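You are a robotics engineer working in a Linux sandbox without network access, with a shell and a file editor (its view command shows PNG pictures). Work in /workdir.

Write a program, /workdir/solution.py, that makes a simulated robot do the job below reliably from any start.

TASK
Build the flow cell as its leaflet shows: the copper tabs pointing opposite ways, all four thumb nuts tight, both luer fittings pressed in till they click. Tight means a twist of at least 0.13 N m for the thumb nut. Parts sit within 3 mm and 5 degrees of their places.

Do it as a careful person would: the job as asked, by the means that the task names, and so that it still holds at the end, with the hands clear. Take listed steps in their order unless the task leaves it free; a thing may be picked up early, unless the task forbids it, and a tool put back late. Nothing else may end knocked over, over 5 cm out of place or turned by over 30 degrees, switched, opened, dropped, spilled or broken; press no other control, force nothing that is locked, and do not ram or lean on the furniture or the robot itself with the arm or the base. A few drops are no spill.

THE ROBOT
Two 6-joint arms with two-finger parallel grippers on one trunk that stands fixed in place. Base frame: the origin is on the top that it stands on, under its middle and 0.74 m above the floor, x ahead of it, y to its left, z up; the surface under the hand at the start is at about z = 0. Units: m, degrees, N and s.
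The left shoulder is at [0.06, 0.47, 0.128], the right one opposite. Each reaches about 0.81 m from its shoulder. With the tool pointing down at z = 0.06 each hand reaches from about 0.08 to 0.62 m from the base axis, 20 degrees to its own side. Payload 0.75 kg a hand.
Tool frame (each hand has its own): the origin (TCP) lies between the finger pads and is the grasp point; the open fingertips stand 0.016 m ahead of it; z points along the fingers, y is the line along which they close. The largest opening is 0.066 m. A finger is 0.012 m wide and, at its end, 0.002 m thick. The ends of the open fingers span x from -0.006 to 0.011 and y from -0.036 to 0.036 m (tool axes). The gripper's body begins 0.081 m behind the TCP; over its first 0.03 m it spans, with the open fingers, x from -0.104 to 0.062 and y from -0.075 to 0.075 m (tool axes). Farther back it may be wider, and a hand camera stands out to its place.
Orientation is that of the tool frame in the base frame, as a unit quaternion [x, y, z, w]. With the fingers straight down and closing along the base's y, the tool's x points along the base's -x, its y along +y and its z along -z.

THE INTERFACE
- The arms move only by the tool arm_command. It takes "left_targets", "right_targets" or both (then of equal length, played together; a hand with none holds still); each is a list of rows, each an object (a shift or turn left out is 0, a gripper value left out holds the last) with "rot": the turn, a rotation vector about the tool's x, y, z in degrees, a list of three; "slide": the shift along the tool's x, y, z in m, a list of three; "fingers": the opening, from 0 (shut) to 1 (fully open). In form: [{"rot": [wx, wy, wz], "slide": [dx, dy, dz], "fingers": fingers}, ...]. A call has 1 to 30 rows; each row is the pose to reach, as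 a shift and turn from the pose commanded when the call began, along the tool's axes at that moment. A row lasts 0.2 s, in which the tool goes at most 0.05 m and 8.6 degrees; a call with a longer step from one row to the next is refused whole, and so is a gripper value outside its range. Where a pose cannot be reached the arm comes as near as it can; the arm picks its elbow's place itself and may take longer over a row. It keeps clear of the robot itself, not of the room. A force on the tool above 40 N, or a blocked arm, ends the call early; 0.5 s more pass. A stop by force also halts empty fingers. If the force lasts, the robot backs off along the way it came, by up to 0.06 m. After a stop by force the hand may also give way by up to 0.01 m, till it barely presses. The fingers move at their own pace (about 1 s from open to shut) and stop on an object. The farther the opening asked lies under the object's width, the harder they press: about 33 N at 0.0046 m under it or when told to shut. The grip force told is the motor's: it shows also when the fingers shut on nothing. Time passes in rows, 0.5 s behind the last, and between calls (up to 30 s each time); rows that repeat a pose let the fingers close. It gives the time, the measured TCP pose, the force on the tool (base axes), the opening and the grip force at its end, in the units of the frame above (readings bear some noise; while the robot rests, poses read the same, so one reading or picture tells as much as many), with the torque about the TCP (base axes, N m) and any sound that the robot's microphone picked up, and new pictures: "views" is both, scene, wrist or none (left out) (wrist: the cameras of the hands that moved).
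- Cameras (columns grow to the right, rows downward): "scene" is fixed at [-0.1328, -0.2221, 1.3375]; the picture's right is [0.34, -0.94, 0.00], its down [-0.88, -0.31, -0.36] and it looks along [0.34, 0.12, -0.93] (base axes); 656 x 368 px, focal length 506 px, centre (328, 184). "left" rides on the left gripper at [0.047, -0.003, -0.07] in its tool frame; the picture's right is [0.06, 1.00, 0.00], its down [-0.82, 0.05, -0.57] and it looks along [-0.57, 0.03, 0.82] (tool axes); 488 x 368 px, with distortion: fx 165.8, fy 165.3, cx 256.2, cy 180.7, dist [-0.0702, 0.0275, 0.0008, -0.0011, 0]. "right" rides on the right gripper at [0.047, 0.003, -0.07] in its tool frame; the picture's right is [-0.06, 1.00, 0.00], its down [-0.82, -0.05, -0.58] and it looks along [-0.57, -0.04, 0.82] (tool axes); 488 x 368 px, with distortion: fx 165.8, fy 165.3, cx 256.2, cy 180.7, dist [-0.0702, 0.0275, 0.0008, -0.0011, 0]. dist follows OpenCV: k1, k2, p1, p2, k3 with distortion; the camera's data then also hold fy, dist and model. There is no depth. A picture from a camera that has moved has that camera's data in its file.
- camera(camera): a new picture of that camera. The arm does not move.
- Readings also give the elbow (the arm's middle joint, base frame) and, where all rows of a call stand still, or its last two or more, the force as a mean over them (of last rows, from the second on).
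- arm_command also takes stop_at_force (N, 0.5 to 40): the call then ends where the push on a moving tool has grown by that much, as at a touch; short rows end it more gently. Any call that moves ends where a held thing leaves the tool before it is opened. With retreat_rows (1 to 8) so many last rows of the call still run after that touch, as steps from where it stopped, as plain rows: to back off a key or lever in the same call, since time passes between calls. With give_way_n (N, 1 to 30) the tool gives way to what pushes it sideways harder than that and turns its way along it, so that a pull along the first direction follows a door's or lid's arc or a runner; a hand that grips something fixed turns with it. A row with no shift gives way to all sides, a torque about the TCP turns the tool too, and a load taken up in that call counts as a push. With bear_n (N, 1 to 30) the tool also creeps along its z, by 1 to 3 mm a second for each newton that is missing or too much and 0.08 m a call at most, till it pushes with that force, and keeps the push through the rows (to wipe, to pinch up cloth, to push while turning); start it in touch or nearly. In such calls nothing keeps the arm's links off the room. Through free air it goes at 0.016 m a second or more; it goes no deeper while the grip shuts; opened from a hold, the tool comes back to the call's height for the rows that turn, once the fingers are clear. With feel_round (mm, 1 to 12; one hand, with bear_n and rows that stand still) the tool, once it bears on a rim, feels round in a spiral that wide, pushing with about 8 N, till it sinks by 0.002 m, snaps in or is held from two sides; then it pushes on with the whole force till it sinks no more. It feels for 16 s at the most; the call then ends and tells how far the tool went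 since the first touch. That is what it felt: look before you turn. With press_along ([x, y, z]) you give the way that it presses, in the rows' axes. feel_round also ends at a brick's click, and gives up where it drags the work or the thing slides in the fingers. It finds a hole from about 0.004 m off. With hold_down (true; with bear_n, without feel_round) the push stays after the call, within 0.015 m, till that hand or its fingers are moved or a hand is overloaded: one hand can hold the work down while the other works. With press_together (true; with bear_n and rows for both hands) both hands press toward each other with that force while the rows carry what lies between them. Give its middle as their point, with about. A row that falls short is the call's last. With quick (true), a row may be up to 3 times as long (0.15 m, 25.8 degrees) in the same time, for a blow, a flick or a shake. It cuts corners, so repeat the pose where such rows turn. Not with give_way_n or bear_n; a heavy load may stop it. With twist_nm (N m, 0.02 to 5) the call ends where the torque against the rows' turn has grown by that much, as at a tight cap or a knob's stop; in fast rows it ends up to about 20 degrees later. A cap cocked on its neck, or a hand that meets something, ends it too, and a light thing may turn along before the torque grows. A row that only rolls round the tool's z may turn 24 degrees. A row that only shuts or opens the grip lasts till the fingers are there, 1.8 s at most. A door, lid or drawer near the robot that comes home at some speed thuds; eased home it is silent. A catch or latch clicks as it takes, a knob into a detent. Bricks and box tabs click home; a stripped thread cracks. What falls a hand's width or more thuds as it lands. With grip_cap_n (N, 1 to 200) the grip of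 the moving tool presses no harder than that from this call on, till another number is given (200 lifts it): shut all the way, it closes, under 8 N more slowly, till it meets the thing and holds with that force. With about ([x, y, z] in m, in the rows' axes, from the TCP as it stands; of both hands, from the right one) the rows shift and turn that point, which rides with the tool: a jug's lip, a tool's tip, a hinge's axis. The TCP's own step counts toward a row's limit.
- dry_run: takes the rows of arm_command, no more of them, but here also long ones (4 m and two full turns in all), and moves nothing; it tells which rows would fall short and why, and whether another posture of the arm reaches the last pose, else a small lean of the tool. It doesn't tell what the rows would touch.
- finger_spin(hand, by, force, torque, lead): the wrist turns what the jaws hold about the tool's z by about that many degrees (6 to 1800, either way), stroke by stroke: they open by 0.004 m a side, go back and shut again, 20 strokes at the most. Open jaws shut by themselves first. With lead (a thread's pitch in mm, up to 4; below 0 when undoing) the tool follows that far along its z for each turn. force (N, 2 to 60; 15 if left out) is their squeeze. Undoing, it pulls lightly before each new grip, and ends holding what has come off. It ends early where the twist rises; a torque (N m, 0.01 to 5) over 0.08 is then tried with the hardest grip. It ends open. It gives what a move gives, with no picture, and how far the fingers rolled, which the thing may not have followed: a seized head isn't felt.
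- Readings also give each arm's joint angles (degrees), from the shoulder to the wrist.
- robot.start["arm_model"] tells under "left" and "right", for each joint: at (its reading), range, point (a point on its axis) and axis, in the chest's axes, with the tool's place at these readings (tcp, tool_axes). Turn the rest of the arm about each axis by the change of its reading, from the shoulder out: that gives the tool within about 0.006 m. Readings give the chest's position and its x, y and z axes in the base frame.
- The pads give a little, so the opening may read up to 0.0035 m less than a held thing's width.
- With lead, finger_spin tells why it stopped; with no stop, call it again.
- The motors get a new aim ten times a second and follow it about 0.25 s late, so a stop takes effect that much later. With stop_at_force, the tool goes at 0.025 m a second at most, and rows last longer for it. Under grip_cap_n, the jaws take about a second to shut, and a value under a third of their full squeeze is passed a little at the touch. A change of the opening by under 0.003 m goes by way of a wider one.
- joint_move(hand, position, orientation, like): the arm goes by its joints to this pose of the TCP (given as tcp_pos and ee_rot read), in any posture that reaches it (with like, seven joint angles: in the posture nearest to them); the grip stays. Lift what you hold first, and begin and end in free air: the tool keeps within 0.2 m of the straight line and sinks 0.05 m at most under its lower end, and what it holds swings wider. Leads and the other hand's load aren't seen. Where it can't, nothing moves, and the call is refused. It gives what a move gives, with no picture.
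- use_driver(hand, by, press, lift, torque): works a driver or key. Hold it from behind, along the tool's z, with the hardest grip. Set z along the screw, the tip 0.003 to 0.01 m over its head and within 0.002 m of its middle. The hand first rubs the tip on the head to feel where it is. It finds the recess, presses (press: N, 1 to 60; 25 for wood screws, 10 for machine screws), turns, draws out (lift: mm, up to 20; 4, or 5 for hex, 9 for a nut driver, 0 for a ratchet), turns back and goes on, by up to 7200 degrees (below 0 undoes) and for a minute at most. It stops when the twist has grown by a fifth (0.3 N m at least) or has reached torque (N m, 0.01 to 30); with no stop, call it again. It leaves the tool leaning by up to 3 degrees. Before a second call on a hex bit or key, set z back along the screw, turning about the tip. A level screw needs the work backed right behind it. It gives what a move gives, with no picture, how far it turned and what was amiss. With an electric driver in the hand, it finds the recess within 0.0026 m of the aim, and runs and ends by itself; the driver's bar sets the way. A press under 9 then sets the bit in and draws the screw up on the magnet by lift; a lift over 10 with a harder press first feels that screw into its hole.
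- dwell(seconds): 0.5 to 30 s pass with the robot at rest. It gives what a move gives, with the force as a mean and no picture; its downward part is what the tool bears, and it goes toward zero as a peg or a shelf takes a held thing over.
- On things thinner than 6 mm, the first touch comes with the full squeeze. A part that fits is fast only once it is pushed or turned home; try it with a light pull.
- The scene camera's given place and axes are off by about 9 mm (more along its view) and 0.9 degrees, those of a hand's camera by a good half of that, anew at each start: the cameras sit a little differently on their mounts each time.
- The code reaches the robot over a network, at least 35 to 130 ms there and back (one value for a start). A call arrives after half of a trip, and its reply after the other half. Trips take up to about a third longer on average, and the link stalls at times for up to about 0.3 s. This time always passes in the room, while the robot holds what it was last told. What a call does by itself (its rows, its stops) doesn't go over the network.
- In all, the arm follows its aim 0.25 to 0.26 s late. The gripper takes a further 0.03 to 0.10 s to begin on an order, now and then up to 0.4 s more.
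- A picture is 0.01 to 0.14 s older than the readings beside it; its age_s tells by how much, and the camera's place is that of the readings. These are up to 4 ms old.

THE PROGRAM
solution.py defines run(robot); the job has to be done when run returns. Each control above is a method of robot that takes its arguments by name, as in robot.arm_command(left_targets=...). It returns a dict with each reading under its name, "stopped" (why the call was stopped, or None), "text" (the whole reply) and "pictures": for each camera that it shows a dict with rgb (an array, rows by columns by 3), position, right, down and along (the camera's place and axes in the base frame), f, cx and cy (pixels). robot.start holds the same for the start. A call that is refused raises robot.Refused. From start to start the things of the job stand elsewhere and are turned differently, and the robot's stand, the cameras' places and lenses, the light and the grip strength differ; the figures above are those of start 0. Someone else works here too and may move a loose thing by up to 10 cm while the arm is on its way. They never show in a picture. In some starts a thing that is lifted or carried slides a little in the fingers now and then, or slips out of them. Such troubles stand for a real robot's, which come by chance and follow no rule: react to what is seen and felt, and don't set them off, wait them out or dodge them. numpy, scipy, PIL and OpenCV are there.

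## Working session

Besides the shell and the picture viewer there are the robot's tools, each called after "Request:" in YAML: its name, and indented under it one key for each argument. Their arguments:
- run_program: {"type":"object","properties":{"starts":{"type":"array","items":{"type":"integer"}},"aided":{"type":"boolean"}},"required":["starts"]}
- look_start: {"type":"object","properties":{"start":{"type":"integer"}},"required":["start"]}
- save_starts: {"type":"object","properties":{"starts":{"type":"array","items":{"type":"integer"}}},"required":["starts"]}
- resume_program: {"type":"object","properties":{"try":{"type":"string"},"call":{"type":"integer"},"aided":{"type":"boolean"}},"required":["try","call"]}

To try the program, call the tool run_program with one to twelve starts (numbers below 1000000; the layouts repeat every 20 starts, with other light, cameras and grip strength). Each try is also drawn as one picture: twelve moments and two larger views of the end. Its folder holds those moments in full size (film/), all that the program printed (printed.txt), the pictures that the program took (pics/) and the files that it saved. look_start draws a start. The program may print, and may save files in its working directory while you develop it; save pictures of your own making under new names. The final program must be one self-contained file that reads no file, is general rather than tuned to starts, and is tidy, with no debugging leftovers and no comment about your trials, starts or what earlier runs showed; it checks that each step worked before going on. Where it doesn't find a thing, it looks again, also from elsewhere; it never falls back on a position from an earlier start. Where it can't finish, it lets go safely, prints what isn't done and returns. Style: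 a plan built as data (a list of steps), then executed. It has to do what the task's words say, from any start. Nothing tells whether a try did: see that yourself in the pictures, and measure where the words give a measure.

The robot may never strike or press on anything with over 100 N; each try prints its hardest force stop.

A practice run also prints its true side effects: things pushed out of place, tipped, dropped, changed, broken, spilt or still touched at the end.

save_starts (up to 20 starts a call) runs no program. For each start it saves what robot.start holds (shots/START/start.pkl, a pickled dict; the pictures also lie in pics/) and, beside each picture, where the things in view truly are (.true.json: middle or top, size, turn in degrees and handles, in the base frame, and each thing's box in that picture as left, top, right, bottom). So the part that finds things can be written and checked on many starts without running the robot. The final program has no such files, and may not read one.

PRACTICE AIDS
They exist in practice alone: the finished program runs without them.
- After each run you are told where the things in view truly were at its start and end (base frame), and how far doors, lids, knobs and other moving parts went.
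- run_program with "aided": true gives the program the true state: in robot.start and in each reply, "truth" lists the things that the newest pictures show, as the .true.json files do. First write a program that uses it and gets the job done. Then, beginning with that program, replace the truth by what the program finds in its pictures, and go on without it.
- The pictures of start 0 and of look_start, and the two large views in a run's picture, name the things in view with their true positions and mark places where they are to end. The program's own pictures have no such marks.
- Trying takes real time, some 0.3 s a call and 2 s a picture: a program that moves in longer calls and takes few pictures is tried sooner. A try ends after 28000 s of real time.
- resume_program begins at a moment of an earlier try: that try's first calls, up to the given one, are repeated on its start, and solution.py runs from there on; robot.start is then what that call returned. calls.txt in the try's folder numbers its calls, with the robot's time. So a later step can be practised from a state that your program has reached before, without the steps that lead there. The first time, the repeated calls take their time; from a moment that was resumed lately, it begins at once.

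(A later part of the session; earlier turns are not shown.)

```bash
cd /workdir; cat src/d_arm.py
```

```text
# ---------------------------------------------------------------- arms

LIVE_JOINTS = [0, 1, 3, 4, 5, 6]
UPPER_ARM, FOREARM, HAND, ELBOW_KINK = 0.306, 0.300, 0.200, np.radians(11.3)
LONGEST_REACH = 0.599
FRICTION = np.radians([0.3, 0.55, 0.42, 0.15, 0.1, 0.33])
STIFFNESS = np.array([43.0, 265.0, 227.0, 10.0, 37.0, 10.0])
CARRY_HEIGHT = 0.135


class Chain:
    """The kinematics of one arm."""

    def __init__(self, model, chest):
        self.rest = np.radians(model["at"])[LIVE_JOINTS]
        self.limits = np.radians(model["range"])[LIVE_JOINTS]
        self.points = np.array(model["point"])[LIVE_JOINTS] + chest
        self.axes = unit(np.array(model["axis"])[LIVE_JOINTS])
        axes = Rotation.from_matrix(np.array(model["tool_axes"]).T).as_matrix()
        self.tool = frame(model["tcp"] + chest, axes)
        self.shoulder = self.points[1]

    def forward(self, joints):
        """The tool's pose and its Jacobian."""
        pose, axes, points = np.eye(4), [], []
        for axis, point, angle in zip(self.axes, self.points, joints - self.rest):
            axes.append(pose[:3, :3] @ axis)
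            points.append(apply(pose, point))
            turn = cv2.Rodrigues(axis * angle)[0]
            pose = pose @ frame(point - turn @ point, turn)
        pose = pose @ self.tool
        return pose, np.vstack([np.cross(axes, pose[:3, 3] - points).T, np.transpose(axes)])

    def solve(self, pose, joints=None):
        """The joint angles for a pose, starting from the given ones."""
        joints = self.guess(pose) if joints is None else joints
        for _ in range(15):
            here, jacobian = self.forward(joints)
            turn = Rotation.from_matrix(pose[:3, :3] @ here[:3, :3].T).as_rotvec()
            miss = np.r_[pose[:3, 3] - here[:3, 3], turn]
            if np.abs(miss).max() < 1e-5:
                break
            step = np.linalg.solve(jacobian.T @ jacobian + 1e-6 * np.eye(6), jacobian.T @ miss)
            joints = joints + step / max(1.0, np.abs(step).max() / 0.4)
        return joints

    def wrist(self, pose):
        """From the shoulder to the wrist."""
        return pose[:3, 3] - HAND * pose[:3, 2] - self.shoulder

    def bearing(self, pose):
        x, y, _ = self.wrist(pose)
        return np.degrees(np.arctan2(y, x))

    def guess(self, pose):
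        wrist = self.wrist(pose)
        span = np.clip(np.linalg.norm(wrist), 0.1, LONGEST_REACH)
        spread = np.arccos(span / (UPPER_ARM + FOREARM))
        slope = np.arctan2(np.hypot(*wrist[:2]), wrist[2])
        sense, bearing = self.axes[0, 2], self.bearing(pose)
        return np.array([sense * np.radians(bearing), slope - spread - ELBOW_KINK,
                         2 * spread + ELBOW_KINK, 0, np.pi - slope - spread,
                         sense * np.radians(wrap(bearing - heading(pose)))])

    def within_reach(self, pose):
        """The pose, shifted along the table into the ring that the arm can work in."""
        wrist = self.wrist(pose)
        farthest = np.sqrt(max(LONGEST_REACH ** 2 - wrist[2] ** 2, 0.04))
        radius = np.hypot(*wrist[:2])
        shift = (np.clip(radius, 0.14, farthest) - radius) * unit(wrist[:2])
        return frame((*shift, 0)) @ pose

    def strain(self, pose):
        """Zero for a comfortable pose, one and more at the ends of reach or of a joint's range."""
        stretch = (np.linalg.norm(self.wrist(pose)) - 0.55) / (LONGEST_REACH - 0.55)
        if stretch >= 1:
            return stretch
        joints = self.solve(pose)
        room = np.minimum(joints - self.limits[:, 0], self.limits[:, 1] - joints).min()
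        return max(0.0, stretch, (25 - np.degrees(room)) / 15, (30 - np.degrees(joints[4])) / 15,
                   (0.19 - np.hypot(*self.wrist(pose)[:2])) / 0.05)


class Arm:
    """One arm and its camera.

    The motors read the joints wrongly by steady offsets and the camera sits off its stated
    place. Both errors are learnt from what the camera sees (a Kalman filter), so that all
    poses given to and taken from this class are true ones.
    """

    def __init__(self, robot, side):
        self.robot, self.side = robot, side
        start = robot.start
        self.chain = Chain(start["arm_model"][side], np.array(start["chest position"]))
        self.offsets, self.sag, self.sense = np.zeros(6), np.zeros(6), np.zeros(6)
        self.sounds = ""
        self.take(start)
        self.aim = self.read
        self.mount = inverse(self.read) @ View(start["pictures"][side]).pose
        self.doubt = np.zeros((18, 18))
        self.doubt[:6, :6] = np.diag(np.radians([0.8, 0.6, 0.8, 2, 2, 3.5]) ** 2)
        self.doubt[6:12, 6:12] = spread_of(5, 0.4)
        self.seen_from, self.sightings = self.joints, {}
        self.view = self.load = self.hold = None

    # ---- state

    def take(self, reply):
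        side = self.side
        turn = Rotation.from_quat(reply[side + "_ee_rot"]).as_matrix()
        self.read = frame(reply[side + "_tcp_pos"], turn)
        self.joints = self.chain.solve(self.read, np.radians(reply[side + "_joint angles"])[LIVE_JOINTS])
        self.opening, self.push = reply[side + "_grip_width"], reply[side + "_wrist_force"][2]
        self.torque = -np.dot(reply[side + "_torque"], turn[:, 2])
        self.sounds += reply.get("heard") or ""
        self.reply = reply

    @property
    def pose(self):
        return self.chain.forward(self.joints + self.offsets)[0]

    def joints_for(self, pose, near=None):
        near = self.joints if near is None else near
        return self.chain.solve(pose, near + self.offsets) - self.offsets

    def aim_for(self, joints, sense):
        """The command under which joints that move the given ways get to these angles."""
        return self.chain.forward(joints + self.sag + sense * FRICTION)[0]

    # ---- motion

    def send(self, aims, opening=None, **options):
        """Plays commanded poses, a row each; tells whether they ran to their end."""
        self.sense = np.zeros(6)
        for first in range(0, len(aims), 20):
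            rows = []
            for aim in aims[first:first + 20]:
                step = untwist(inverse(self.aim) @ aim)
                rows.append({"slide": step[:3].tolist(), "rot": np.degrees(step[3:]).tolist()})
                if opening is not None:
                    rows[-1]["fingers"] = float(np.clip(opening / FULL_OPENING, 0, 1))
            self.take(self.robot.arm_command(**{self.side + "_targets": rows}, **options))
            self.aim = self.read if self.reply["stopped"] else aim
            if self.load and self.opening < GRIP_WIDTH[self.load.kind] - 6 * MM:
                part, self.load = self.load, None
                part.pose = self.pose @ self.hold
                raise Dropped(f"the {part.kind} slipped out of the fingers")
            if self.reply["stopped"]:
                return False
        return True

    def follow(self, poses, opening=None, free=True, **options):
        """Goes through true poses, leading each joint by its friction."""
        path = [self.joints]
        for pose in poses:
            path.append(self.joints_for(pose, path[-1]))
        sense, aims = self.sense, [self.aim]
        for before, joints in zip(path, path[1:]):
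            moving = np.abs(path[-1] - path[0]) + np.abs(joints - before) > np.radians(0.15)
            sense = np.where(moving & (joints != before), np.sign(joints - before), sense)
            aims += in_rows(aims[-1], self.aim_for(joints, sense))
        done = self.send(aims[1:] + aims[-1:], opening, **options)
        if done:
            self.sense = sense
            if free:
                gain = 0.5 * (np.abs(path[-1] - path[max(len(path) - 4, 0)]) > np.radians(1))
                self.sag = np.clip(self.sag + gain * (path[-1] - self.joints), -0.03, 0.03)
        return done

    def glide(self, goal, step=0.02, **options):
        """A straight move."""
        here = self.pose
        way = untwist(inverse(here) @ goal)
        count = int(max(np.linalg.norm(way[:3]) / step, np.linalg.norm(way[3:]) / 0.12)) + 1
        shares = np.arange(1, count + 1) / count
        return self.follow([self.chain.within_reach(between(here, goal, s)) for s in shares], **options)

    def travel(self, goal, opening=None):
        """Goes up to carrying height, across and down, turning the way the wrist allows."""
        chain, here = self.chain, self.pose
        goal = chain.within_reach(goal)
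        height = max(CARRY_HEIGHT, min(here[2, 3], goal[2, 3]))
        first, last = (raised(end, max(height - end[2, 3], 0)) for end in (here, goal))
        yaws = [chain.bearing(end) + wrap(heading(end) - chain.bearing(end)) for end in (first, last)]
        leans = [level((0, 0, 0), -yaw) @ frame(rotation=end[:3, :3])
                 for yaw, end in zip(yaws, (first, last))]
        turn = abs(yaws[1] - yaws[0]) + abs(lean(first) - lean(last))
        count = int(max(np.linalg.norm(last[:3, 3] - first[:3, 3]) / 0.035, turn / 7)) + 1
        poses = climb(here, first)
        for share in np.arange(1, count + 1) / count:
            place = first[:3, 3] + share * (last[:3, 3] - first[:3, 3])
            poses.append(level(place, yaws[0] + share * (yaws[1] - yaws[0])) @ between(*leans, share))
        poses += poses[-1:] + climb(last, goal)
        return self.follow([chain.within_reach(pose) for pose in poses], opening)

    def run_up(self, goal, beyond=0.0):
        """Draws back upward and eases down to a pose, so that all joints slide as they arrive.

        With beyond, it then goes on straight down by so much.
        """
        joints = self.joints_for(goal)
        rise = self.joints_for(raised(goal, 0.01), joints) - joints
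        side = np.where(np.abs(rise) > np.radians(0.25), np.sign(rise), -self.sense + (self.sense == 0))
        back = rise + side * np.maximum(np.radians(0.6) - np.abs(rise), 0)
        path = [joints + share * back for share in (0.85, 0.7, 0.55, 0.4, 0.27, 0.15, 0.06, 0)]
        path += [joints - rise * depth / 0.01 for depth in np.linspace(0, beyond, int(beyond / 0.0015) + 2)[1:]]
        aims = [self.aim]
        for step, sense in [(joints + back, side)] * 2 + [(step, -side) for step in path]:
            aims += in_rows(aims[-1], self.aim_for(step, sense))
        done = self.send(aims[1:])
        self.sense = -side * done
        return joints

    def settle(self, goal, tolerance=0.7 * MM, tries=5):
        """Comes to rest at a pose, trying over again till it is close enough.

        The joints stick, so they cannot creep there; but a run-up ends much the same each time.
        """
        for attempt in range(tries):
            joints = self.run_up(goal)
            if self.reply["stopped"]:
                return False
            miss = self.pose[:3, 3] - goal[:3, 3]
            gain = 0.9 if np.linalg.norm(miss) > 2.5 * MM else max(0.7 / (1 + attempt / 2), 0.35)
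            self.sag = np.clip(self.sag + gain * (joints - self.joints), -0.03, 0.03)
            log("   settle", attempt, miss * 1000, round(wrap(heading(self.pose) - heading(goal)), 1))  #dev
            if np.hypot(*miss[:2]) < tolerance and abs(miss[2]) < 2 * MM:
                return True
        return False

    def sink(self, height, push):
        """Goes on down till the tool is at a height or bears on something harder than push."""
        extra = 0
        while self.push < push and extra < 0.01 and self.pose[2, 3] > height + 1.5 * MM:
            way, sense = min(self.pose[2, 3] - height, 5 * MM), self.sense
            if not self.send([raised(self.aim, -way * share) for share in (0.33, 0.66, 1, 1)]):
                return
            self.sense, extra = sense, extra + way

    def fingers(self, opening):
        sense = self.sense
        self.send([self.aim], opening)
        self.sense = sense

    @property
    def rolled(self):
        """The last joint's angle in degrees, counted round the tool's z."""
        return np.degrees(self.joints[5]) * np.sign(self.chain.axes[5] @ self.chain.tool[:3, 2])

    def roll(self, by, rest=0, **options):
        """Turns the tool round its z, and then stands still for some rows."""
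        count = int(abs(by) / 23) + 1
        aims = [self.aim @ level((0, 0, 0), by * (i + 1) / count) for i in range(count)]
        return self.send(aims + aims[-1:] * rest, **options)

    # ---- sight

    def look(self):
        """A picture from the hand, with the fingers and the load marked as being in the way."""
        view = View(self.robot.camera(camera=self.side)["pictures"][self.side])
        view.pose = self.pose @ self.mount
        for outline in finger_outlines(self.opening):
            view.block_out(apply(inverse(self.mount), outline))
        if self.load:
            self.study_load(view)
        self.drift()
        self.view = view
        return view

    def study_load(self, view):
        """Measures how the load sits in the fingers, and marks it as being in the way."""
        shape, pose = self.load.outline, inverse(self.mount) @ self.hold
        if self.load.kind in PLATES:
            fit = view.fit(pose, shape, spread_of(1, 3))
        else:
            fit = view.fit(pose, shape, spread_of(0.25, 0.3), (2, 1.5, 1.5))
        if fit.support < 0.75:
            wide = view.grope(pose, shape, spread_of((3, 1, 3), (2, 6, 1)))
            log("   grope", round(fit.support, 2), round(wide.support, 2))  #dev
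            fit = wide if wide.support > fit.support + 0.1 else fit
        log("   load", round(fit.support, 2), round(fit.shown), show(inverse(self.hold) @ self.mount @ fit.pose))  #dev
        if fit.support > 0.55:
            self.hold = self.mount @ fit.pose
        view.cover(self.pose @ self.hold, self.load.boxes())

    def find_mount(self, views):
        """Learns where the camera sits from the fingers in its pictures: (view, opening) pairs."""
        view, opening = views[0]
        edges = finger_edges(opening)[::2]
        line = np.arange(-18, 18.1, 1.5) * MM
        shifts = np.stack(np.meshgrid(line, line, line), -1).reshape(-1, 3)
        points = apply(inverse(self.mount), edges[:, :3]) - shifts[:, None]
        pixels = view.pixels(points)
        along = unit(view.pixels(points + 1e-4 * edges[:, 3:6] @ self.mount[:3, :3]) - pixels)
        aside = 3 * np.stack([-along[..., 1], along[..., 0]], -1)
        light = cv2.GaussianBlur(np.log(view.image.max(2) + 10), (0, 0), 1.2)
        inside, outside = view.lookup(light, pixels - aside), view.lookup(light, pixels + aside)
        contrast = np.clip(outside - inside, -0.7, 0.7).mean(1) - inside.mean(1)
        tool = inverse(self.mount @ frame(shifts[contrast.argmax()]))
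        spread, support = spread_of(3, 0.3), []
        for view, opening in views:
            fit = view.fit(tool, lambda eye: finger_edges(opening), spread, polarity=-1)
            support.append(fit.support)
            if fit.support > 0.6:
                tool, spread = fit.pose, np.linalg.inv(np.linalg.inv(spread) + fit.information)
        if max(support) <= 0.6:
            return False
        self.mount = inverse(tool)
        self.doubt[6:12, 6:12] = spread_of(0.4, 0.3)
        return True

    def expect(self, spread):
        """Begins to watch another part, whose pose is known with the covariance spread."""
        self.doubt[12:, :] = self.doubt[:, 12:] = 0
        self.doubt[12:, 12:] = spread

    def sensitivity(self, pose):
        """How a part's pose before the camera changes with each quantity that is learnt."""
        tool, jacobian = self.chain.forward(self.joints + self.offsets)
        camera = tool @ self.mount
        axes = np.c_[jacobian[3:], np.zeros((3, 3)), camera[:3, :3]]
        shifts = np.c_[jacobian[:3], camera[:3, :3], np.zeros((3, 3))]
        pivots = np.array([tool[:3, 3]] * 6 + [camera[:3, 3]] * 6)
        shifts = shifts + np.cross(axes.T, pose[:3, 3] - pivots).T
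        back = pose[:3, :3].T
        return np.c_[-np.vstack([back @ shifts, back @ axes]), np.eye(6)]

    def drift(self):
        """Lets the offsets grow less certain with the way that the joints have gone."""
        way = np.abs(self.joints - self.seen_from)
        way = np.minimum(way + 0.2 * way.sum(), 1.0)
        self.doubt[:6, :6] += np.diag((np.radians(0.02) + 0.003 * way) ** 2)
        self.seen_from = self.joints

    def behold(self, view, part, poses=None, least=0.7):
        """Fits the watched part to a picture from some first poses, and learns from the best fit."""
        tried = []
        for pose in poses or [part.pose]:
            slope = self.sensitivity(pose)
            tried.append((view.fit(inverse(view.pose) @ pose, part.edges, slope @ self.doubt @ slope.T), pose))
        fit, pose = max(tried, key=lambda pair: pair[0].support)
        if fit.support < least:
            log("   NOT SEEN", part.kind, round(fit.support, 2), round(fit.shown))  #dev
            return False
        self.learn(view, part, pose, fit)
        self.sightings[part] = self.joints, fit.pose
        return True

    def recall(self, part):
        """Where this arm last saw a part, by all that it has learnt since."""
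        joints, pose = self.sightings[part]
        pose = self.chain.forward(joints + self.offsets)[0] @ self.mount @ pose
        return level((*pose[:2, 3], part.pose[2, 3]), heading(pose))

    def learn(self, view, part, pose, fit):
        """Updates the calibration and the watched part's pose from a fit that began at pose."""
        slope = self.sensitivity(pose)
        spread = slope @ self.doubt @ slope.T
        gain = self.doubt @ slope.T @ np.linalg.inv(spread)
        change = gain @ untwist(inverse(pose) @ view.pose @ fit.pose)
        left = np.linalg.inv(np.linalg.inv(spread) + fit.information)
        self.doubt = self.doubt - gain @ (spread - left) @ gain.T
        self.offsets = self.offsets + change[:6]
        log("   learn", part.kind, round(fit.support, 2), round(fit.shown), "innov", show(inverse(pose) @ view.pose @ fit.pose), "offs", np.degrees(self.offsets), "sd", np.sqrt(np.diag(left))[:3] * 1e3)  #dev
        self.mount = self.mount @ twist(change[6:12])
        view.pose = self.pose @ self.mount
        part.pose = view.pose @ fit.pose
        log("      ->", xyz(part.pose))  #dev


def in_rows(start, goal):
    """Splits a commanded step into rows that are short enough."""
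    way = untwist(inverse(start) @ goal)
    count = int(max(np.linalg.norm(way[:3]) / 0.047, np.degrees(np.linalg.norm(way[3:])) / 8.2)) + 1
    return [between(start, goal, (i + 1) / count) for i in range(count)]


def climb(start, goal):
    count = int(np.ceil(abs(goal[2, 3] - start[2, 3]) / 0.025))
    return [between(start, goal, (i + 1) / count) for i in range(count)]
```

```bash
cd /workdir; cat src/f_skills.py src/g_plan.py
```

```text
# ---------------------------------------------------------------- skills

PAD = 3.5 * MM
BITE = {"felt": 3.5 * MM, "nut": 10 * MM, "luer": 18 * MM, "frame": 9 * MM, "end plate": 10 * MM}
LOOSELY, RESTING = spread_of((10, 10, 0.7), (0.3, 0.3, 5)), spread_of((2, 2, 0.7), (0.3, 0.3, 1.5))
STACKED = spread_of((1, 1, 0.5), (0.3, 0.3, 1))
TRUNK = [solid((0.05, 0.05), 0, 0.06), solid((0.035, 0.035), 0, 0.3)]
WORK_AREA = (0.31, -0.1), (0.33, 0.62)
LOOKOUTS = ((0.27, 40), (0.25, 80), (0.42, 55), (0.42, 15), (0.25, -5))
SNUG, TIGHT, TIGHT_ENOUGH = 0.1, 0.18, 0.15
STROKE = 270


def grip_on(kind, turn, tilt):
    """A tool pose in a part's frame that holds the part between the fingertips."""
    tips = HEIGHT[kind] - BITE.get(kind, 9.5 * MM)
    off_axis = 0 if kind == "nut" else PAD
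    return pointing_down((0, 0, tips + 3 * MM), turn, tilt) @ frame((-off_axis, 0, 3 * MM - FINGERTIP))


def opening_for(kind):
    return min(GRIP_WIDTH[kind] + 12 * MM, FULL_OPENING)


def awkwardness(arm, pose):
    """How unfit a tool pose is for an arm, together with the pose above it."""
    turned = abs(wrap(heading(pose) - arm.chain.bearing(pose)))
    above = at_height(pose, max(pose[2, 3] + 0.03, 0.115))
    return max(arm.chain.strain(pose), arm.chain.strain(above)) ** 2 + turned / 600


@dataclass
class Choice:
    """Which arm takes which part, by which grip, to which seat in the cell's frame."""
    cost: float
    arm: Arm
    part: Part
    grip: np.ndarray
    seat: np.ndarray


class Builder:
    """Knows where the parts lie and carries out the steps."""

    def __init__(self, robot):
        self.robot = robot
        self.arms = [Arm(robot, side) for side in ("right", "left")]
        self.cell = self.choice = None
        self.loose, self.missed, self.nuts = [], [], {}

    # ---- getting about

    def outlook(self, arm, radius, inward):
        """A pose high over the table, so far from the shoulder and so many degrees inward."""
        yaw = -inward * np.sign(arm.chain.shoulder[1])
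        return level((*arm.chain.shoulder[:2], 0.25), yaw) @ pointing_down((radius, 0, 0))

    def park(self, arm):
        goal = self.outlook(arm, 0.25, 10)
        if apart(arm.pose, goal) > 0.03 or arm.pose[2, 3] < 0.2:
            arm.travel(goal)

    def take_turn(self, arm):
        for other in self.arms:
            if other is not arm:
                self.park(other)

    # ---- searching

    def surveys(self):
        """Pictures of the table from one place after another, each with the area that it shows."""
        self.take_turn(None)
        yield View(self.robot.camera(camera="scene")["pictures"]["scene"]), *WORK_AREA
        for arm in self.arms:
            self.take_turn(arm)
            for radius, inward in LOOKOUTS:
                arm.travel(self.outlook(arm, radius, inward), FULL_OPENING)
                yield arm.look(), self.outlook(arm, radius + 0.08, inward)[:2, 3], 0.22

    def search(self, kind):
        """The loose parts of a kind. If none is known, it looks till it sees one."""
        surveys = self.surveys()
        while not any(part.kind == kind for part in self.loose):
            view, middle, span = next(surveys, (None,) * 3)
            if view is None:
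                self.missed = []
                raise Trouble(f"no {kind} is to be seen")
            view.cover(self.cell.pose, self.cell.boxes(), 0.01)
            for part in view.recognise(kind, middle, span, 3 * MM):
                part.score -= 0.2 * sum(other.kind == kind and apart(part.pose, other.pose) < 0.04
                                        for other in self.missed)
                log("   candidate", kind, round(part.score, 2), xyz(part.pose))  #dev
                if part.score > LEAST_SCORE + 0.05:
                    self.loose.append(part)
        return [part for part in self.loose if part.kind == kind]

    def spot(self, arm, part):
        """Looks for a loose part where it is thought to be and round about."""
        view = arm.look()
        view.cover(self.cell.pose, self.cell.boxes())
        arm.expect(LOOSELY)
        found = view.recognise(part.kind, part.pose[:2, 3], 0.15, 2.5 * MM)
        found.sort(key=lambda other: 2 * apart(other.pose, part.pose) - other.score)
        log("   spot", part.kind, xyz(part.pose), [(round(p.score, 2), xyz(p.pose)[[0, 1, 3]]) for p in found])  #dev
        return any(arm.behold(view, part, [other.pose]) for other in found)

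    def vantages(self, arm):
        """Tool poses near the cell, first those from which it shows best past fingers and load."""
        cell, options, view = self.cell, [], arm.look()
        rim = apply(cell.pose, rectangle(SLAB + 10 * MM, SLAB_TOP)[:, :3])
        near = apart(arm.pose, cell.pose) < 0.05
        yaw = heading(arm.pose) if near else arm.chain.bearing(pointing_down(cell.pose[:3, 3]))
        for turn in (0, 45, -45, 90, -90):
            for x in (-0.12, -0.06, -0.03, 0, 0.03, 0.06):
                for y in (0, 0.07, -0.07, 0.13, -0.13):
                    pose = level(cell.pose[:3, 3], yaw + turn) @ pointing_down((x, y, 0.16))
                    shown = view.shows(apply(inverse(pose @ arm.mount), rim)[None]).mean()
                    options.append((np.hypot(x, y) + abs(turn) / 900 - shown, pose))
        taken = []
        for _, pose in sorted(options, key=lambda option: option[0]):
            if all(apart(pose, other) > 0.1 for other in taken):
                if arm.chain.strain(pose) < 0.9 and not self.crowding(pose):
                    taken.append(pose)
                    yield pose

    def find_cell(self, arm):
        """Measures the cell's place, from up to three sides; tells whether it was there."""
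        cell = self.cell
        for pose in islice(self.vantages(arm), 3):
            arm.travel(pose)
            view = arm.look()
            arm.expect(LOOSELY)
            poses = [pose for _, pose in view.match(cell, level((*cell.pose[:2, 3], 0)), 0.16, 2 * MM, 3)]
            turned = [wrap(heading(pose) - heading(cell.pose), 180) for pose in poses]
            if arm.behold(view, cell, [level(pose[:3, 3], heading(cell.pose) + turn)
                                       for pose, turn in zip(poses, turned)], 0.6):
                return True
        return False

    def come_over(self, arm, tool):
        """Brings the tool to a pose in the cell's frame, high over it, with the cell in sight."""
        cell = self.cell
        if cell in arm.sightings:
            cell.pose = arm.recall(cell)
            arm.expect(RESTING)
            arm.travel(cell.pose @ tool)
            if arm.behold(arm.look(), cell):
                return
        if not self.find_cell(arm):
            raise Trouble("the base isn't where it was")
        arm.travel(cell.pose @ tool)
        self.watch(arm, cell)

    def watch(self, arm, target):
        """Measures the cell, or the topmost plate past the rods and what is on them."""
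        view = arm.look()
        if target is not self.cell:
            view.cover(self.cell.pose, self.cell.rods() + self.cell.fittings())
        if not arm.behold(view, target, least=0.6):
            raise Trouble(f"the {target.kind} is out of sight")

    def top_plate(self, arm):
        """Turns the arm's attention from the cell to its topmost plate."""
        plate = self.cell.plates()[-1]
        arm.expect(STACKED)
        return Part(plate.kind, self.cell.pose @ plate.pose)

    # ---- choosing

    def crowding(self, tool):
        """Zero if the hand's body is well clear of the trunk and the cell, one if it touches."""
        points = apply(tool, hand_points())
        tower, half = solid(PLATE, 0, ROD_TOP + 0.01)
        return ramp(min(gap(points, *box) for box in [*TRUNK, (self.cell.pose @ tower, half)]), 0.02, 0)

    def choose(self, part, place, ways, yaws):
        """The best way to bring a part to a place on the cell.

        The tool may arrive turned by any of the ways, and the part by any of the yaws.
        """
        options = []
        turns = range(0, 360, 30 if part.kind in ROUND else 180)
        for tilt in (0, 10, 20, 28, 35):
            grips = {turn: grip_on(part.kind, turn, tilt) for turn in turns}
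            crowded = {turn: 2 * self.crowding(part.pose @ grips[turn]) for turn in turns}
            for arm in self.arms:
                taking = {turn: awkwardness(arm, part.pose @ grips[turn]) + crowded[turn] for turn in turns}
                giving = {way: awkwardness(arm, self.cell.pose @ level(place, way) @ grips[0]) for way in ways}
                options += [Choice(taking[turn] + giving[way] + tilt / 50 - 4 * part.score,
                                   arm, part, grips[turn], level(place, way - turn))
                            for turn in turns for way in ways if not yaws or (way - turn) % 360 in yaws]
        return min(options, key=lambda option: option.cost)

    # ---- handling

    def fetch(self, kind, place, ways=(0, 180), yaws=()):
        """Brings a part over its place on the cell, and returns the arm and the part's seat."""
        if not any(arm.load for arm in self.arms):
            self.choice = self.approach(kind, place, ways, yaws)
            self.pick(self.choice.arm, self.choice.part, self.choice.grip)
        arm, seat = self.choice.arm, self.choice.seat
        self.come_over(arm, at_height(seat, ROD_TOP + 0.025) @ inverse(arm.hold))
        return arm, seat

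    def approach(self, kind, place, ways, yaws):
        """Goes over a part of a kind with the arm that suits it, and returns how to take it."""
        spotted = None
        for _ in range(8):
            choice = min((self.choose(part, place, ways, yaws) for part in self.search(kind)),
                         key=lambda choice: choice.cost)
            arm, part = choice.arm, choice.part
            log("CHOICE", kind, arm.side, round(choice.cost + 4 * part.score, 2), "tilt", round(180 - lean(choice.grip)), xyz(part.pose), "call", self.robot.n)  #dev
            if spotted == (arm, part):
                return choice
            self.take_turn(arm)
            for back in (0.02, 0.09):
                tool = at_height(part.pose @ choice.grip, CARRY_HEIGHT + 0.005)
                arm.travel(level(tool[:3, 3], heading(tool)) @ frame((-back, 0, 0))
                           @ pointing_down((0, 0, 0), 0, 180 - lean(tool)), FULL_OPENING)
                if self.spot(arm, part):
                    spotted, part.score = (arm, part), 1.5
                    break
            else:
                self.loose.remove(part)
                self.missed.append(part)
        raise Trouble(f"no {kind} stays in sight")

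    def pick(self, arm, part, grip):
        clear = HEIGHT[part.kind] - (grip @ (PAD, 0, FINGERTIP, 1))[2] + 8 * MM
        above = raised(part.pose, clear + 0.02) @ grip
        if abs(wrap(heading(above) - heading(arm.pose))) > 20 or apart(above, arm.pose) > 0.05:
            arm.travel(at_height(above, CARRY_HEIGHT))
        arm.glide(above, opening=opening_for(part.kind))
        for _ in range(3):
            if not arm.behold(arm.look(), part):
                raise Trouble(f"the {part.kind} doesn't show from near by")
            way = apart(arm.pose, part.pose @ grip)
            arm.settle(raised(part.pose, clear) @ grip, 1.3 * MM, 5)
            if way < 6 * MM:
                break
        arm.glide(part.pose @ grip, 0.006)
        log("   at grip", show(inverse(part.pose @ grip) @ arm.pose))  #dev
        self.close_on(arm, part.kind)
        arm.load, arm.hold = part, inverse(arm.pose) @ part.pose
        arm.hold[1, 3] = 0
        self.loose.remove(part)
        self.origin = part.pose

    def close_on(self, arm, kind):
        arm.fingers(0)
        log("   width", arm.opening, arm.reply[arm.side + "_grip_force"])  #dev
        if abs(arm.opening - GRIP_WIDTH[kind] + 1 * MM) > 3 * MM:
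            arm.fingers(opening_for(kind))
            raise Trouble(f"the fingers didn't get hold of the {kind}")

    def measure(self, arm, target, place):
        """The load's pose in the frame of a place on the target, from a new picture."""
        self.watch(arm, target)
        miss = inverse(target.pose @ place) @ arm.pose @ arm.hold
        log("   miss", show(miss), arm.reply[arm.side + "_wrist_force"])  #dev
        return miss

    def align(self, arm, target, place, tolerance):
        """Holds the load at a place on the target, as the camera sees the two."""
        for _ in range(4):
            arm.settle(target.pose @ place @ inverse(arm.hold), tolerance, 4)
            miss = self.measure(arm, target, place)
            if np.hypot(*miss[:2, 3]) < tolerance + 0.3 * MM and lean(miss) < 2:
                if abs(heading(miss)) < 1 or arm.load.kind in ROUND:
                    return

    def insert(self, arm, target, mouth, depth, enough, tries):
        """Dips the load into a mouth, a pose in the target's frame, till it sinks in far enough.

        Each dip makes up for where the earlier ones came down, and after some it feels round.
        """
        self.align(arm, target, raised(mouth, 5 * MM), 0.9 * MM)
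        lead, idle = np.zeros(2), arm.push
        for attempt in range(tries):
            radius = 0.5 * MM * np.sqrt(max(attempt - 2, 0))
            around = radius * np.array([np.cos(2.4 * attempt), np.sin(2.4 * attempt)])
            goal = target.pose @ mouth @ frame((*(lead + around), 0)) @ inverse(arm.hold)
            arm.run_up(raised(goal, 1 * MM), depth + 1 * MM)
            arm.sink(goal[2, 3] - depth, idle + 5)
            log("   dip", attempt, lead * 1000, around * 1000)  #dev
            miss = self.measure(arm, target, mouth)
            if miss[2, 3] < -enough and lean(miss) < 4:
                return
            lead -= 0.4 * (miss[:2, 3] - around)
            if miss[2, 3] < -2 * MM:
                arm.glide(raised(arm.pose, 5 * MM - miss[2, 3]), 0.006, free=False)
        raise Trouble(f"the {arm.load.kind} won't go in")

    def let_go(self, arm, seat):
        part, arm.load = arm.load, None
        arm.fingers(opening_for(part.kind))
        self.cell.fitted.append(Part(part.kind, seat))
        arm.glide(at_height(arm.pose, CARRY_HEIGHT), 0.015)
        self.check(arm, self.cell.fitted[-1])  #dev

    def check(self, arm, part):  #dev
        view = arm.look(); arm.expect(RESTING); arm.behold(view, self.cell, least=0.6)  #dev
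        others = Cell("cell", self.cell.pose, fitted=[p for p in self.cell.fitted if p is not part or p.kind in PLATES])  #dev
        view.cover(self.cell.pose, others.rods() * (part.kind != "nut") + others.fittings() * (part.kind != "copper"))  #dev
        pose = self.cell.pose @ (at_height(part.pose, 0.074) if part.kind == "nut" else part.pose)  #dev
        fit = view.fit(inverse(view.pose) @ pose, part.edges, spread_of((1.5, 1.5, 3), (4, 4, 2)))  #dev
        log("   CHECK", part.kind, round(fit.support, 2), round(fit.shown), show(inverse(pose) @ view.pose @ fit.pose))  #dev
        near_truth(self.robot, self.cell.pose, part.kind)  #dev

    def put_back(self):
        """Sets a load down where it was taken from."""
        for arm in self.arms:
            if arm.load:
                part, goal = arm.load, self.origin @ inverse(arm.hold)
                arm.travel(raised(goal, 0.02))
                arm.settle(raised(goal, 5 * MM), 1.5 * MM, 3)
                arm.glide(goal, 0.003)
                arm.load, part.pose = None, self.origin
                arm.fingers(opening_for(part.kind))
                self.loose.append(part)

    def straddle(self, rod):
        """Brings open, upright fingers round the nut on a rod, with the wrist rolled back."""
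        cell = self.cell
        grip = level((*RODS[rod], cell.top())) @ grip_on("nut", 0, 0)

        def tool(arm, rolled):
            place = (cell.pose @ grip)[:3, 3]
            return pointing_down(place, arm.chain.bearing(pointing_down(place)) - rolled)

        arm = min(self.arms, key=lambda arm: arm.chain.strain(tool(arm, 0))
                  + 0.3 * (apart(arm.pose, cell.pose) > 0.1))
        self.take_turn(arm)
        if arm.opening < opening_for("nut") - 2 * MM:
            arm.fingers(opening_for("nut"))
        self.come_over(arm, inverse(cell.pose) @ at_height(tool(arm, -STROKE / 2), CARRY_HEIGHT))
        for _ in range(2):
            arm.settle(at_height(tool(arm, -STROKE / 2), ROD_TOP + 0.014 + FINGERTIP), 1.3 * MM, 4)
            self.watch(arm, cell)
            if apart(arm.pose, cell.pose @ grip) < 1.6 * MM:
                break
        arm.glide(tool(arm, -STROKE / 2), 0.005)
        log("   straddle", arm.side, rod, round(arm.rolled), (inverse(cell.pose @ grip) @ arm.pose)[:3, 3] * 1000, round(lean(arm.pose), 1))  #dev
        return arm

    def leave_nut(self, arm):
        arm.fingers(opening_for("nut"))
        arm.glide(at_height(arm.pose, CARRY_HEIGHT), 0.015)

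    # ---- steps

    def calibrate(self, side):
        """Parks an arm and finds out how its camera sits."""
        arm = next(arm for arm in self.arms if arm.side == side)
        self.park(arm)
        views = []
        for opening in (FULL_OPENING, 0.03):
            arm.fingers(opening)
            views.append((View(self.robot.camera(camera=side)["pictures"][side]), arm.opening))
        if not arm.find_mount(views):
            arm.travel(self.outlook(arm, 0.3, 30))
            raise Trouble(f"the {side} camera doesn't show its fingers")
        log("mount", show(arm.mount))  #dev

    def locate(self, kind):
        """Finds the base."""
        for view, middle, span in self.surveys():
            cell = Cell(kind, level((*middle, 0)))
            for score, cell.pose in view.match(cell, cell.pose, span, 3 * MM, 2):
                log("   candidate", kind, round(score, 2), xyz(cell.pose))  #dev
                self.cell = cell
                arm = min(self.arms, key=lambda arm: np.linalg.norm(arm.chain.wrist(pointing_down(cell.pose[:3, 3]))))
                self.take_turn(arm)
                if score > LEAST_SCORE - 0.05 and self.find_cell(arm):
                    return
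        raise Trouble("the base isn't to be seen")

    def stack(self, kind):
        """Threads a plate onto the four rods; a second copper plate with its tab the other way."""
        cell = self.cell
        yaws = [round(heading(plate.pose) + 180) % 360 for plate in cell.plates() if plate.kind == kind == "copper"]
        arm, seat = self.fetch(kind, (0, 0, cell.top()), yaws=yaws)
        self.insert(arm, cell, at_height(seat, ROD_TOP), 9 * MM, 5.5 * MM, 8)
        tips = apply(inverse(arm.hold), [(PAD + x, 0, FINGERTIP) for x in (-5 * MM, 5 * MM)])[:, 2].min()
        arm.glide(cell.pose @ raised(seat, max(-tips, 0) + 1 * MM) @ inverse(arm.hold), 0.007, free=False)
        log("   down", show(inverse(cell.pose @ seat) @ arm.pose @ arm.hold), arm.reply[arm.side + "_wrist_force"])  #dev
        self.let_go(arm, seat)

    def inlay(self, kind):
        """Sets the felt into the window of the topmost frame."""
        plate = self.cell.plates()[-1]
        arm, seat = self.fetch(kind, plate.pose[:3, 3])
        window, mouth = self.top_plate(arm), raised(inverse(plate.pose) @ seat, HEIGHT[plate.kind])
        arm.glide(window.pose @ raised(mouth, 0.02) @ inverse(arm.hold))
        self.watch(arm, window)
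        self.insert(arm, window, mouth, 5 * MM, 2 * MM, 14)
        self.let_go(arm, seat)

    def screw_on(self, rod):
        """Sets a nut on a rod and runs it down till it is snug."""
        cell = self.cell
        if rod not in self.nuts:
            arm, seat = self.fetch("nut", (*RODS[rod], cell.top()), range(0, 360, 30))
            self.insert(arm, cell, at_height(seat, ROD_TOP), 7 * MM, 4 * MM, 10)
            self.let_go(arm, seat)
            self.nuts[rod] = cell.fitted[-1]
        arm = self.straddle(rod)
        for stroke in range(14):
            self.close_on(arm, "nut")
            place = arm.pose
            done = arm.roll(STROKE / 2 - arm.rolled, twist_nm=SNUG)
            log("   stroke", stroke, round(arm.rolled), "T", round(arm.torque, 2), "w", arm.opening, (arm.pose[:3, 3] - place[:3, 3]) * 1000, (inverse(cell.pose) @ arm.pose)[:3, 3] * 1000)  #dev
            if not done:
                self.leave_nut(arm)
                self.check(arm, self.nuts[rod])  #dev
                return
            arm.fingers(opening_for("nut"))
            arm.roll(-STROKE / 2 - arm.rolled)
        self.leave_nut(arm)
        raise Trouble("the nut turns without coming down")

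    def tighten(self, rod):
        """Turns a nut on in small steps till its torque, less the wrist's friction, is reached."""
        arm, idle = self.straddle(rod), []
        for _ in range(4):
            arm.roll(8, 5)
            idle.append(arm.torque)
        self.close_on(arm, "nut")
        place, torques = arm.pose, []
        for _ in range(30):
            arm.roll(8, 5)
            torques.append(arm.torque - np.mean(idle))
            if len(torques) > 2 and np.mean(torques[-3:]) > TIGHT or apart(arm.pose, place) > 1.5 * MM:
                break
        log("   tighten", rod, np.array(idle) * 100, np.array(torques) * 100, apart(arm.pose, place), arm.opening)  #dev
        self.leave_nut(arm)
        self.check(arm, self.nuts[rod])  #dev
        if len(torques) < 3 or np.convolve(torques, np.ones(3) / 3, "valid").max() < TIGHT_ENOUGH:
            raise Trouble("the fingers slipped on the nut before it was tight")

    def press_in(self, port):
        """Pushes a luer fitting into a port of the end plate till it clicks."""
        plate = self.cell.plates()[-1]
        arm, seat = self.fetch("luer", (*PORTS[port], self.cell.top()))
        lid, mouth = self.top_plate(arm), inverse(plate.pose) @ seat
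        arm.glide(lid.pose @ raised(mouth, 0.015) @ inverse(arm.hold))
        self.watch(arm, lid)
        arm.sounds, idle = "", arm.push
        self.insert(arm, lid, mouth, 5 * MM, 2.5 * MM, 12)
        for _ in range(14):
            if "snap" in arm.sounds or arm.push > idle + 22:
                break
            arm.send([raised(arm.aim, -depth * MM) for depth in (1, 2, 2)])
            log("   press", show(inverse(lid.pose @ mouth) @ arm.pose @ arm.hold), arm.push, arm.sounds)  #dev
        if "snap" not in arm.sounds:
            raise Trouble("the luer didn't click")
        self.let_go(arm, raised(seat, -LUER_STEM))


# ---------------------------------------------------------------- the plan

PLAN = [
    ("calibrate", "right"),
    ("calibrate", "left"),
    ("locate", "cell"),
    ("stack", "copper"),
    ("stack", "graphite"),
    ("stack", "gasket"),
    ("stack", "frame"),
    ("stack", "membrane"),
    ("stack", "frame"),
    ("inlay", "felt"),
    ("stack", "gasket"),
    ("stack", "graphite"),
    ("stack", "copper"),
    ("stack", "end plate"),
    *[("screw_on", rod) for rod in range(len(RODS))],
    *[("tighten", rod) for rod in range(len(RODS))],
    *[("press_in", port) for port in range(len(PORTS))],
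]
ATTEMPTS = 6


def carry_out(builder, action, what):
    """Does one step, trying again when it goes wrong; tells whether it got done."""
    for attempt in range(ATTEMPTS):
        try:
            if attempt % 3 == 2:
                builder.put_back()
            log("STEP", action, what, "attempt", attempt, "call", builder.robot.n)  #dev
            getattr(builder, action)(what)
            save(builder)  #dev
            return True
        except (Trouble, builder.robot.Refused) as trouble:
            print(f"{action} {what}: {trouble}")
            log("TROUBLE", action, what, trouble); trouble_hook(builder, trouble)  #dev
    return False


def run(robot):
    robot = Recorder(robot)  #dev
    builder = Builder(robot)
    steps = list(PLAN)
    builder, steps = resume_hook(builder, steps)  #dev
    while steps and carry_out(builder, *steps[0]):
        builder.done = len(PLAN) - len(steps) + 1  #dev
        steps.pop(0)
    try:
        builder.put_back()
    except Dropped as trouble:
        print(trouble)
    builder.take_turn(None)
    print("Not done: " + ", ".join(f"{action} {what}" for action, what in steps) if steps
          else "The flow cell is built.")
    end_hook(builder)  #dev
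```

```bash
cd /workdir; cat dev/rec.py dev/build.py dev/tr.sh dev/tp.py dev/fits.py dev/zoom.py dev/util.py; ls runs | tail -8; ls runs/022_start1 | head -40
```

```text
# ---- dev only
import pickle, sys, time
np.set_printoptions(precision=1, suppress=True, linewidth=200)
LOG = open("trace.txt", "w")
FITS = open("fits.pkl", "wb")
def log(*a): print(*a, file=LOG, flush=True)
def show(T):
    x = untwist(T); return np.r_[x[:3] * 1000, np.degrees(x[3:])].round(1)
def xyz(T): return np.r_[T[:3, 3] * 1000, heading(T), lean(T)].round(1)
T0, SPENT = time.time(), {}
_fit, _init = View.fit, View.__init__
def _init2(s, picture):
    _init(s, picture); s.tag = picture.get("tag")
def _fit2(s, pose, shape, spread, *a, **k):
    f = _fit(s, pose, shape, spread, *a, **k)
    E = shape(inverse(f.pose)[:3, 3]); E = E[s.shows(apply(f.pose, E[None, :, :3]))[0] & (E[:, 6] > 0)]
    pickle.dump((s.tag, getattr(getattr(shape, "__self__", None), "kind", "other"), pose, f.pose, E.astype("f4"), f.support, f.shown), FITS); FITS.flush()
    return f
View.fit, View.__init__ = _fit2, _init2
class Recorder:
    def __init__(s, robot):
        s.robot, s.start, s.Refused, s.calls = robot, robot.start, robot.Refused, []
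        s.file = open("log.pkl", "wb"); s.n = s.base = s._c = s.clock = 0; s.truth = robot.start.get("truth")
        s.dump("start", {}, robot.start)
    def dump(s, name, kw, r):
        for c, p in (r.get("pictures") or {}).items(): p["tag"] = (s.n, c)
        r = dict(r, n=s.n)
        if r.get("pictures"):
            r["pictures"] = {c: {**p, "rgb": cv2.imencode(".png", np.asarray(p["rgb"]))[1].tobytes()} for c, p in r["pictures"].items()}
        pickle.dump((name, kw, r), s.file); s.file.flush()
    def __getattr__(s, name):
        def f(**kw):
            t = time.time(); r = getattr(s.robot, name)(**kw); e = SPENT.setdefault(name, [0, 0]); e[0] += 1; e[1] += time.time() - t; s.n += 1; s.dump(name, kw, r); s.clock = r.get("clock", getattr(s, "_c", 0)); s._c = s.clock
            if r.get("truth"): s.truth = r["truth"]
            extra = [l for l in r["text"].split("\n") if l and not l.startswith(("left_", "right_", "chest", "clock", "pictures", "left joints", "right joints", "truth", "stops so far"))]
            if name == "camera": log("   #", s.n, "camera", kw["camera"])
            elif r.get("stopped") or extra: log("   #", s.n, name, "|".join(extra)[:600])
            return r
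        return f
KIND = {"copper collector": "copper", "graphite electrode": "graphite", "flow frame": "frame", "membrane plate": "membrane", "carbon felt block": "felt", "thumb nut": "nut", "cell base": "cell", "luer fitting": "luer"}
def things(tr): return tr["things"] if isinstance(tr, dict) else tr
def truth_parts(tr):
    out = []
    for t in things(tr):
        k = KIND.get(t["name"], t["name"]); T = level((*t["centre"][:2], t["foot_top_z"][0]), t["yaw"])
        if k == "copper": T = T @ frame((-0.01, 0, 0))
        out.append(Cell(k, T) if k == "cell" else Part(k, T))
    return out
def near_truth(robot, T, kind=None, r=0.07):
    for t in things(robot.truth or []):
        if np.hypot(*(np.array(t["centre"][:2]) - T[:2, 3])) < r and (kind is None or KIND.get(t["name"], t["name"]) in (kind, "cell")): log("      truth", t["name"], t["centre"], t["yaw"], t["tilt"], t["foot_top_z"])
def _enc(o, memo):
    if isinstance(o, (Recorder, View)): return ("@", None, type(o).__name__, None)
    if type(o).__name__ in ("Part", "Cell", "Arm", "Chain", "Builder", "Choice"):
        if id(o) in memo: return ("@", id(o), None, None)
        memo.add(id(o)); return ("@", id(o), type(o).__name__, _enc({k: v for k, v in o.__dict__.items() if k != "reply"}, memo))
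    if isinstance(o, dict): return ("@d", [(_enc(k, memo), _enc(v, memo)) for k, v in o.items()])
    if isinstance(o, (list, tuple)): return ("@l" if isinstance(o, list) else "@t", [_enc(x, memo) for x in o])
    return o
def _dec(o, memo, robot):
    if not isinstance(o, tuple): return o
    if o[0] == "@d": return dict((_dec(k, memo, robot), _dec(v, memo, robot)) for k, v in o[1])
    if o[0] in ("@l", "@t"): return (list if o[0] == "@l" else tuple)(_dec(x, memo, robot) for x in o[1])
    if o[1] is None: return robot if o[2] == "Recorder" else None
    if o[2] is None: return memo[o[1]]
    c = globals()[o[2]]; x = memo[o[1]] = c.__new__(c); x.__dict__.update(_dec(o[3], memo, robot)); return x
def save(b, trouble=False):
    n = b.robot.n
    pickle.dump((_enc(b, set()), getattr(b, "done", 0) + (not trouble)), open(f"state{n}.pkl", "wb"))
    log("SAVED", n, "clock", b.robot.clock, "real", round(time.time() - T0), "cpu", round(time.process_time()), {k: (v[0], round(v[1])) for k, v in SPENT.items()})
def restore(robot, run, call):
    e, done = pickle.load(open(f"/workdir/runs/{run}/state{call}.pkl", "rb")); robot.n = call
    b = _dec(e, {}, robot); b.done = done
    for a in b.arms: a.reply = {"stopped": None, a.side + "_wrist_force": [0, 0, 0]}
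    return b
RESUME = None
def resume_hook(b, steps):
    if not RESUME: return b, steps
    b = restore(b, *RESUME[:2]); return b, steps[b.done:][:RESUME[2] if len(RESUME) > 2 else 99]
def all_truth(b):
    for t in things(b.robot.truth or []): log("      truth", t["name"], t["centre"], t["yaw"], t["tilt"], t["foot_top_z"])
def trouble_hook(b, trouble):
    save(b, True)
    if b.robot.truth:
        for a in b.arms:
            if a.pose[2, 3] < 0.2: b.robot.camera(camera=a.side); near_truth(b.robot, a.pose, None, 0.2)
def end_hook(b):
    if b.robot.truth: b.robot.camera(camera="scene"); all_truth(b)
import sys,glob
code=''.join(open(f).read() for f in sorted(glob.glob('/workdir/src/*.py')))
if sys.argv[1:]==['final']:
    code=''.join(l for l in code.splitlines(True) if not l.rstrip().endswith('#dev'))
else:
    code=code.replace('builder = Builder(robot)','builder = robot if RESUME else Builder(robot)')
    code+=''.join(open('/workdir/dev/'+n).read() if n.endswith('.py') else n+'\n' for n in ['rec.py']+sys.argv[1:])
open('/workdir/solution.py','w').write(code); compile(code,'solution.py','exec'); print(len(code.splitlines()),'lines')
#!/bin/bash
# tr.sh RUN [from-pattern] [n] : compact trace
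awk '/ camera /{n=$2; next} /^      ->|settle|SAVED/{next} /^   load/{l=" | load " $2 " " $3; next} /^   learn/{printf "%s learn %s %s %s %s%s\n", n,$2,$3,$4,$5,l; l=""; next} /NOT SEEN/{print n, $0 l; l=""; next} {print}' /workdir/runs/$1/trace.txt | tr -s ' ' | cut -c1-190
# tp.py RUN calls : truth of what is over the cell, in the cell's frame
from util import *
run=sys.argv[1]; a=[int(x) for x in sys.argv[2].split('-')]
for i,(n,kw,r) in enumerate(load(run)):
    i=r.get('n',i)
    if n!='camera' or not a[0]<=i<=a[-1] or not r.get('truth'): continue
    T=r['truth']; T=T['things'] if isinstance(T,dict) else T
    c=[t for t in T if t['name']=='cell base']
    if c: C=c[0]
    elif 'C' not in dir(): continue
    y=np.radians(C['yaw']); R=np.array([[np.cos(y),np.sin(y)],[-np.sin(y),np.cos(y)]])
    near=sorted([t for t in T if t['name']!='cell base' and np.hypot(*np.subtract(t['centre'][:2],C['centre'][:2]))<.08],key=lambda t:-t['centre'][2])[:int(sys.argv[3]) if len(sys.argv)>3 else 1]
    print(i,C['centre'][:2],C['yaw'],[(t['name'][:8],(R@np.subtract(t['centre'][:2],C['centre'][:2])*1e3).round(1).tolist(),t['foot_top_z'],(t['yaw']-C['yaw']+90)%180-90,t['tilt']) for t in near])
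# usage: fits.py run first last [kind] [cols] [size]  -> tmp/a.png : overlays of the fits made on these calls' pictures
from util import *
m=src()
run=sys.argv[1]; want=set()
for a in sys.argv[2].split(','):
    a=a.split('-'); want|=set(range(int(a[0]),int(a[-1])+1))
kind=sys.argv[3] if len(sys.argv)>3 and sys.argv[3]!='-' else None
cols=int(sys.argv[4]) if len(sys.argv)>4 else 3; S=int(sys.argv[5]) if len(sys.argv)>5 else 560
L={e[2].get('n',i):e for i,e in enumerate(load(run))}; F={}
with open(f'/workdir/runs/{run}/fits.pkl','rb') as f:
    while True:
        try: e=pickle.load(f)
        except EOFError: break
        if e[0] and e[0][0] in want and (kind is None or e[1]==kind): 
            d=F.setdefault(e[0],{})
            if e[1] not in d or e[5]>d[e[1]][5]: d[e[1]]=e
ims=[]
for n in sorted(want):
    if n not in L or not L[n][2].get('pictures'): continue
    for c,p in dec(L[n][2])['pictures'].items():
        v=m.View(p); es=[e for e in F.get((n,c),{}).values() if len(e[4])]
        if kind and not es: continue
        box=None if kind else (0,0,v.rgb.shape[1],v.rgb.shape[0])
        ims.append(label(draw(v,[(e[3],e[4]) for e in es],S=S,box=box,gamma=.8),f'{n} '+' '.join(f'{e[1]} {e[5]:.2f}/{e[6]:.0f}' for e in es)))
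sheet(ims,cols=cols)
from util import *
m=src()
run=sys.argv[1]; want=[int(x) for x in sys.argv[2].split(',')]; box=[int(x) for x in sys.argv[3].split(',')]
L={e[2].get('n',i):e for i,e in enumerate(load(run))}; F=fits(run); ims=[]
for n in want:
    for c,p in dec(L[n][2])['pictures'].items():
        v=m.View(p); d={}
        for e in F:
            if e[0]==(n,c) and len(e[4]) and (e[1] not in d or e[5]>d[e[1]][5]): d[e[1]]=e
        ims.append(label(draw(v,[(e[3],e[4]) for e in d.values()],S=int(sys.argv[5]) if len(sys.argv)>5 else 760,box=box,gamma=.7),f'{n} '+' '.join(f'{e[1]} {e[5]:.2f}' for e in d.values())))
sheet(ims,cols=int(sys.argv[4]) if len(sys.argv)>4 else 2)
import pickle,cv2,numpy as np,os,sys
def load(run):
    out=[]
    with open(f'/workdir/runs/{run}/log.pkl','rb') as f:
        while True:
            try: n,kw,r=pickle.load(f)
            except EOFError: break
            out.append((n,kw,r))
    return out
def dec(r):
    if r.get('pictures'):
        r=dict(r); r['pictures']={c:{**p,'rgb':cv2.imdecode(np.frombuffer(p['rgb'],'u1'),1) if isinstance(p['rgb'],bytes) else p['rgb']} for c,p in r['pictures'].items()}
    return r
def src(*names):
    import glob,types
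    m=types.ModuleType('sol'); sys.modules['sol']=m
    code=''.join(open(f).read() for f in sorted(glob.glob('/workdir/src/*.py')))+''.join(open('/workdir/dev/'+n).read() for n in names)
    open('/workdir/tmp/sol.py','w').write(code); exec(compile(code,'/workdir/tmp/sol.py','exec'),m.__dict__); return m
def draw(v,items,S=500,pad=12,gamma=1,box=None):
    U=[v.pixels(E[:,:3]@T[:3,:3].T+T[:3,3]) for T,E in items]
    if box is None:
        A=np.vstack(U); x0,y0=np.maximum(A.min(0)-pad,0).astype(int); x1,y1=(A.max(0)+pad).astype(int)
    else: x0,y0,x1,y1=box
    c=v.rgb[y0:y1,x0:x1]
    if c.size==0: c=v.rgb; x0=y0=0
    c=((c/255.)**gamma*255).astype('u1'); S=S/max(c.shape[:2])
    im=cv2.resize(c,None,fx=S,fy=S,interpolation=cv2.INTER_CUBIC)
    for k,uv in enumerate(U):
        for u in np.clip(uv,-999,999): cv2.circle(im,tuple(np.round(((u-(x0,y0)+.5)*S-.5)*16).astype(int).tolist()),12,[(0,255,0),(0,0,255),(255,0,255),(0,255,255)][k%4],-1,cv2.LINE_AA,4)
    return im
def label(im,t): im=np.ascontiguousarray(im); cv2.putText(im,t,(3,13),0,.45,(255,255,0),1,cv2.LINE_AA); return im
def sheet(ims,out='/workdir/tmp/a.png',cols=3):
    h=max(i.shape[0] for i in ims);w=max(i.shape[1] for i in ims); M=np.zeros((h*((len(ims)+cols-1)//cols),w*min(cols,len(ims)),3),'u1')
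    for k,i in enumerate(ims): M[(k//cols)*h:(k//cols)*h+i.shape[0],(k%cols)*w:(k%cols)*w+i.shape[1]]=i
    cv2.imwrite(out,M[...,::-1])
def fits(run):
    F=[]; f=open(f'/workdir/runs/{run}/fits.pkl','rb')
    while True:
        try: F.append(pickle.load(f))
        except EOFError: return F
018_start1
019_start1
020_start1
021_start1
022_start1
022_start12
022_start19
022_start6
calls.txt
film
film.png
fits.pkl
log.pkl
pics
printed.txt
solution.py
state10.pkl
state103.pkl
state126.pkl
state14.pkl
state147.pkl
state171.pkl
state177.pkl
state193.pkl
state225.pkl
state246.pkl
state260.pkl
state264.pkl
state300.pkl
state314.pkl
state318.pkl
state347.pkl
state36.pkl
state408.pkl
state468.pkl
state483.pkl
state490.pkl
state5.pkl
state510.pkl
state560.pkl
state58.pkl
state621.pkl
state645.pkl
state661.pkl
state681.pkl
state698.pkl
state714.pkl
state731.pkl
```

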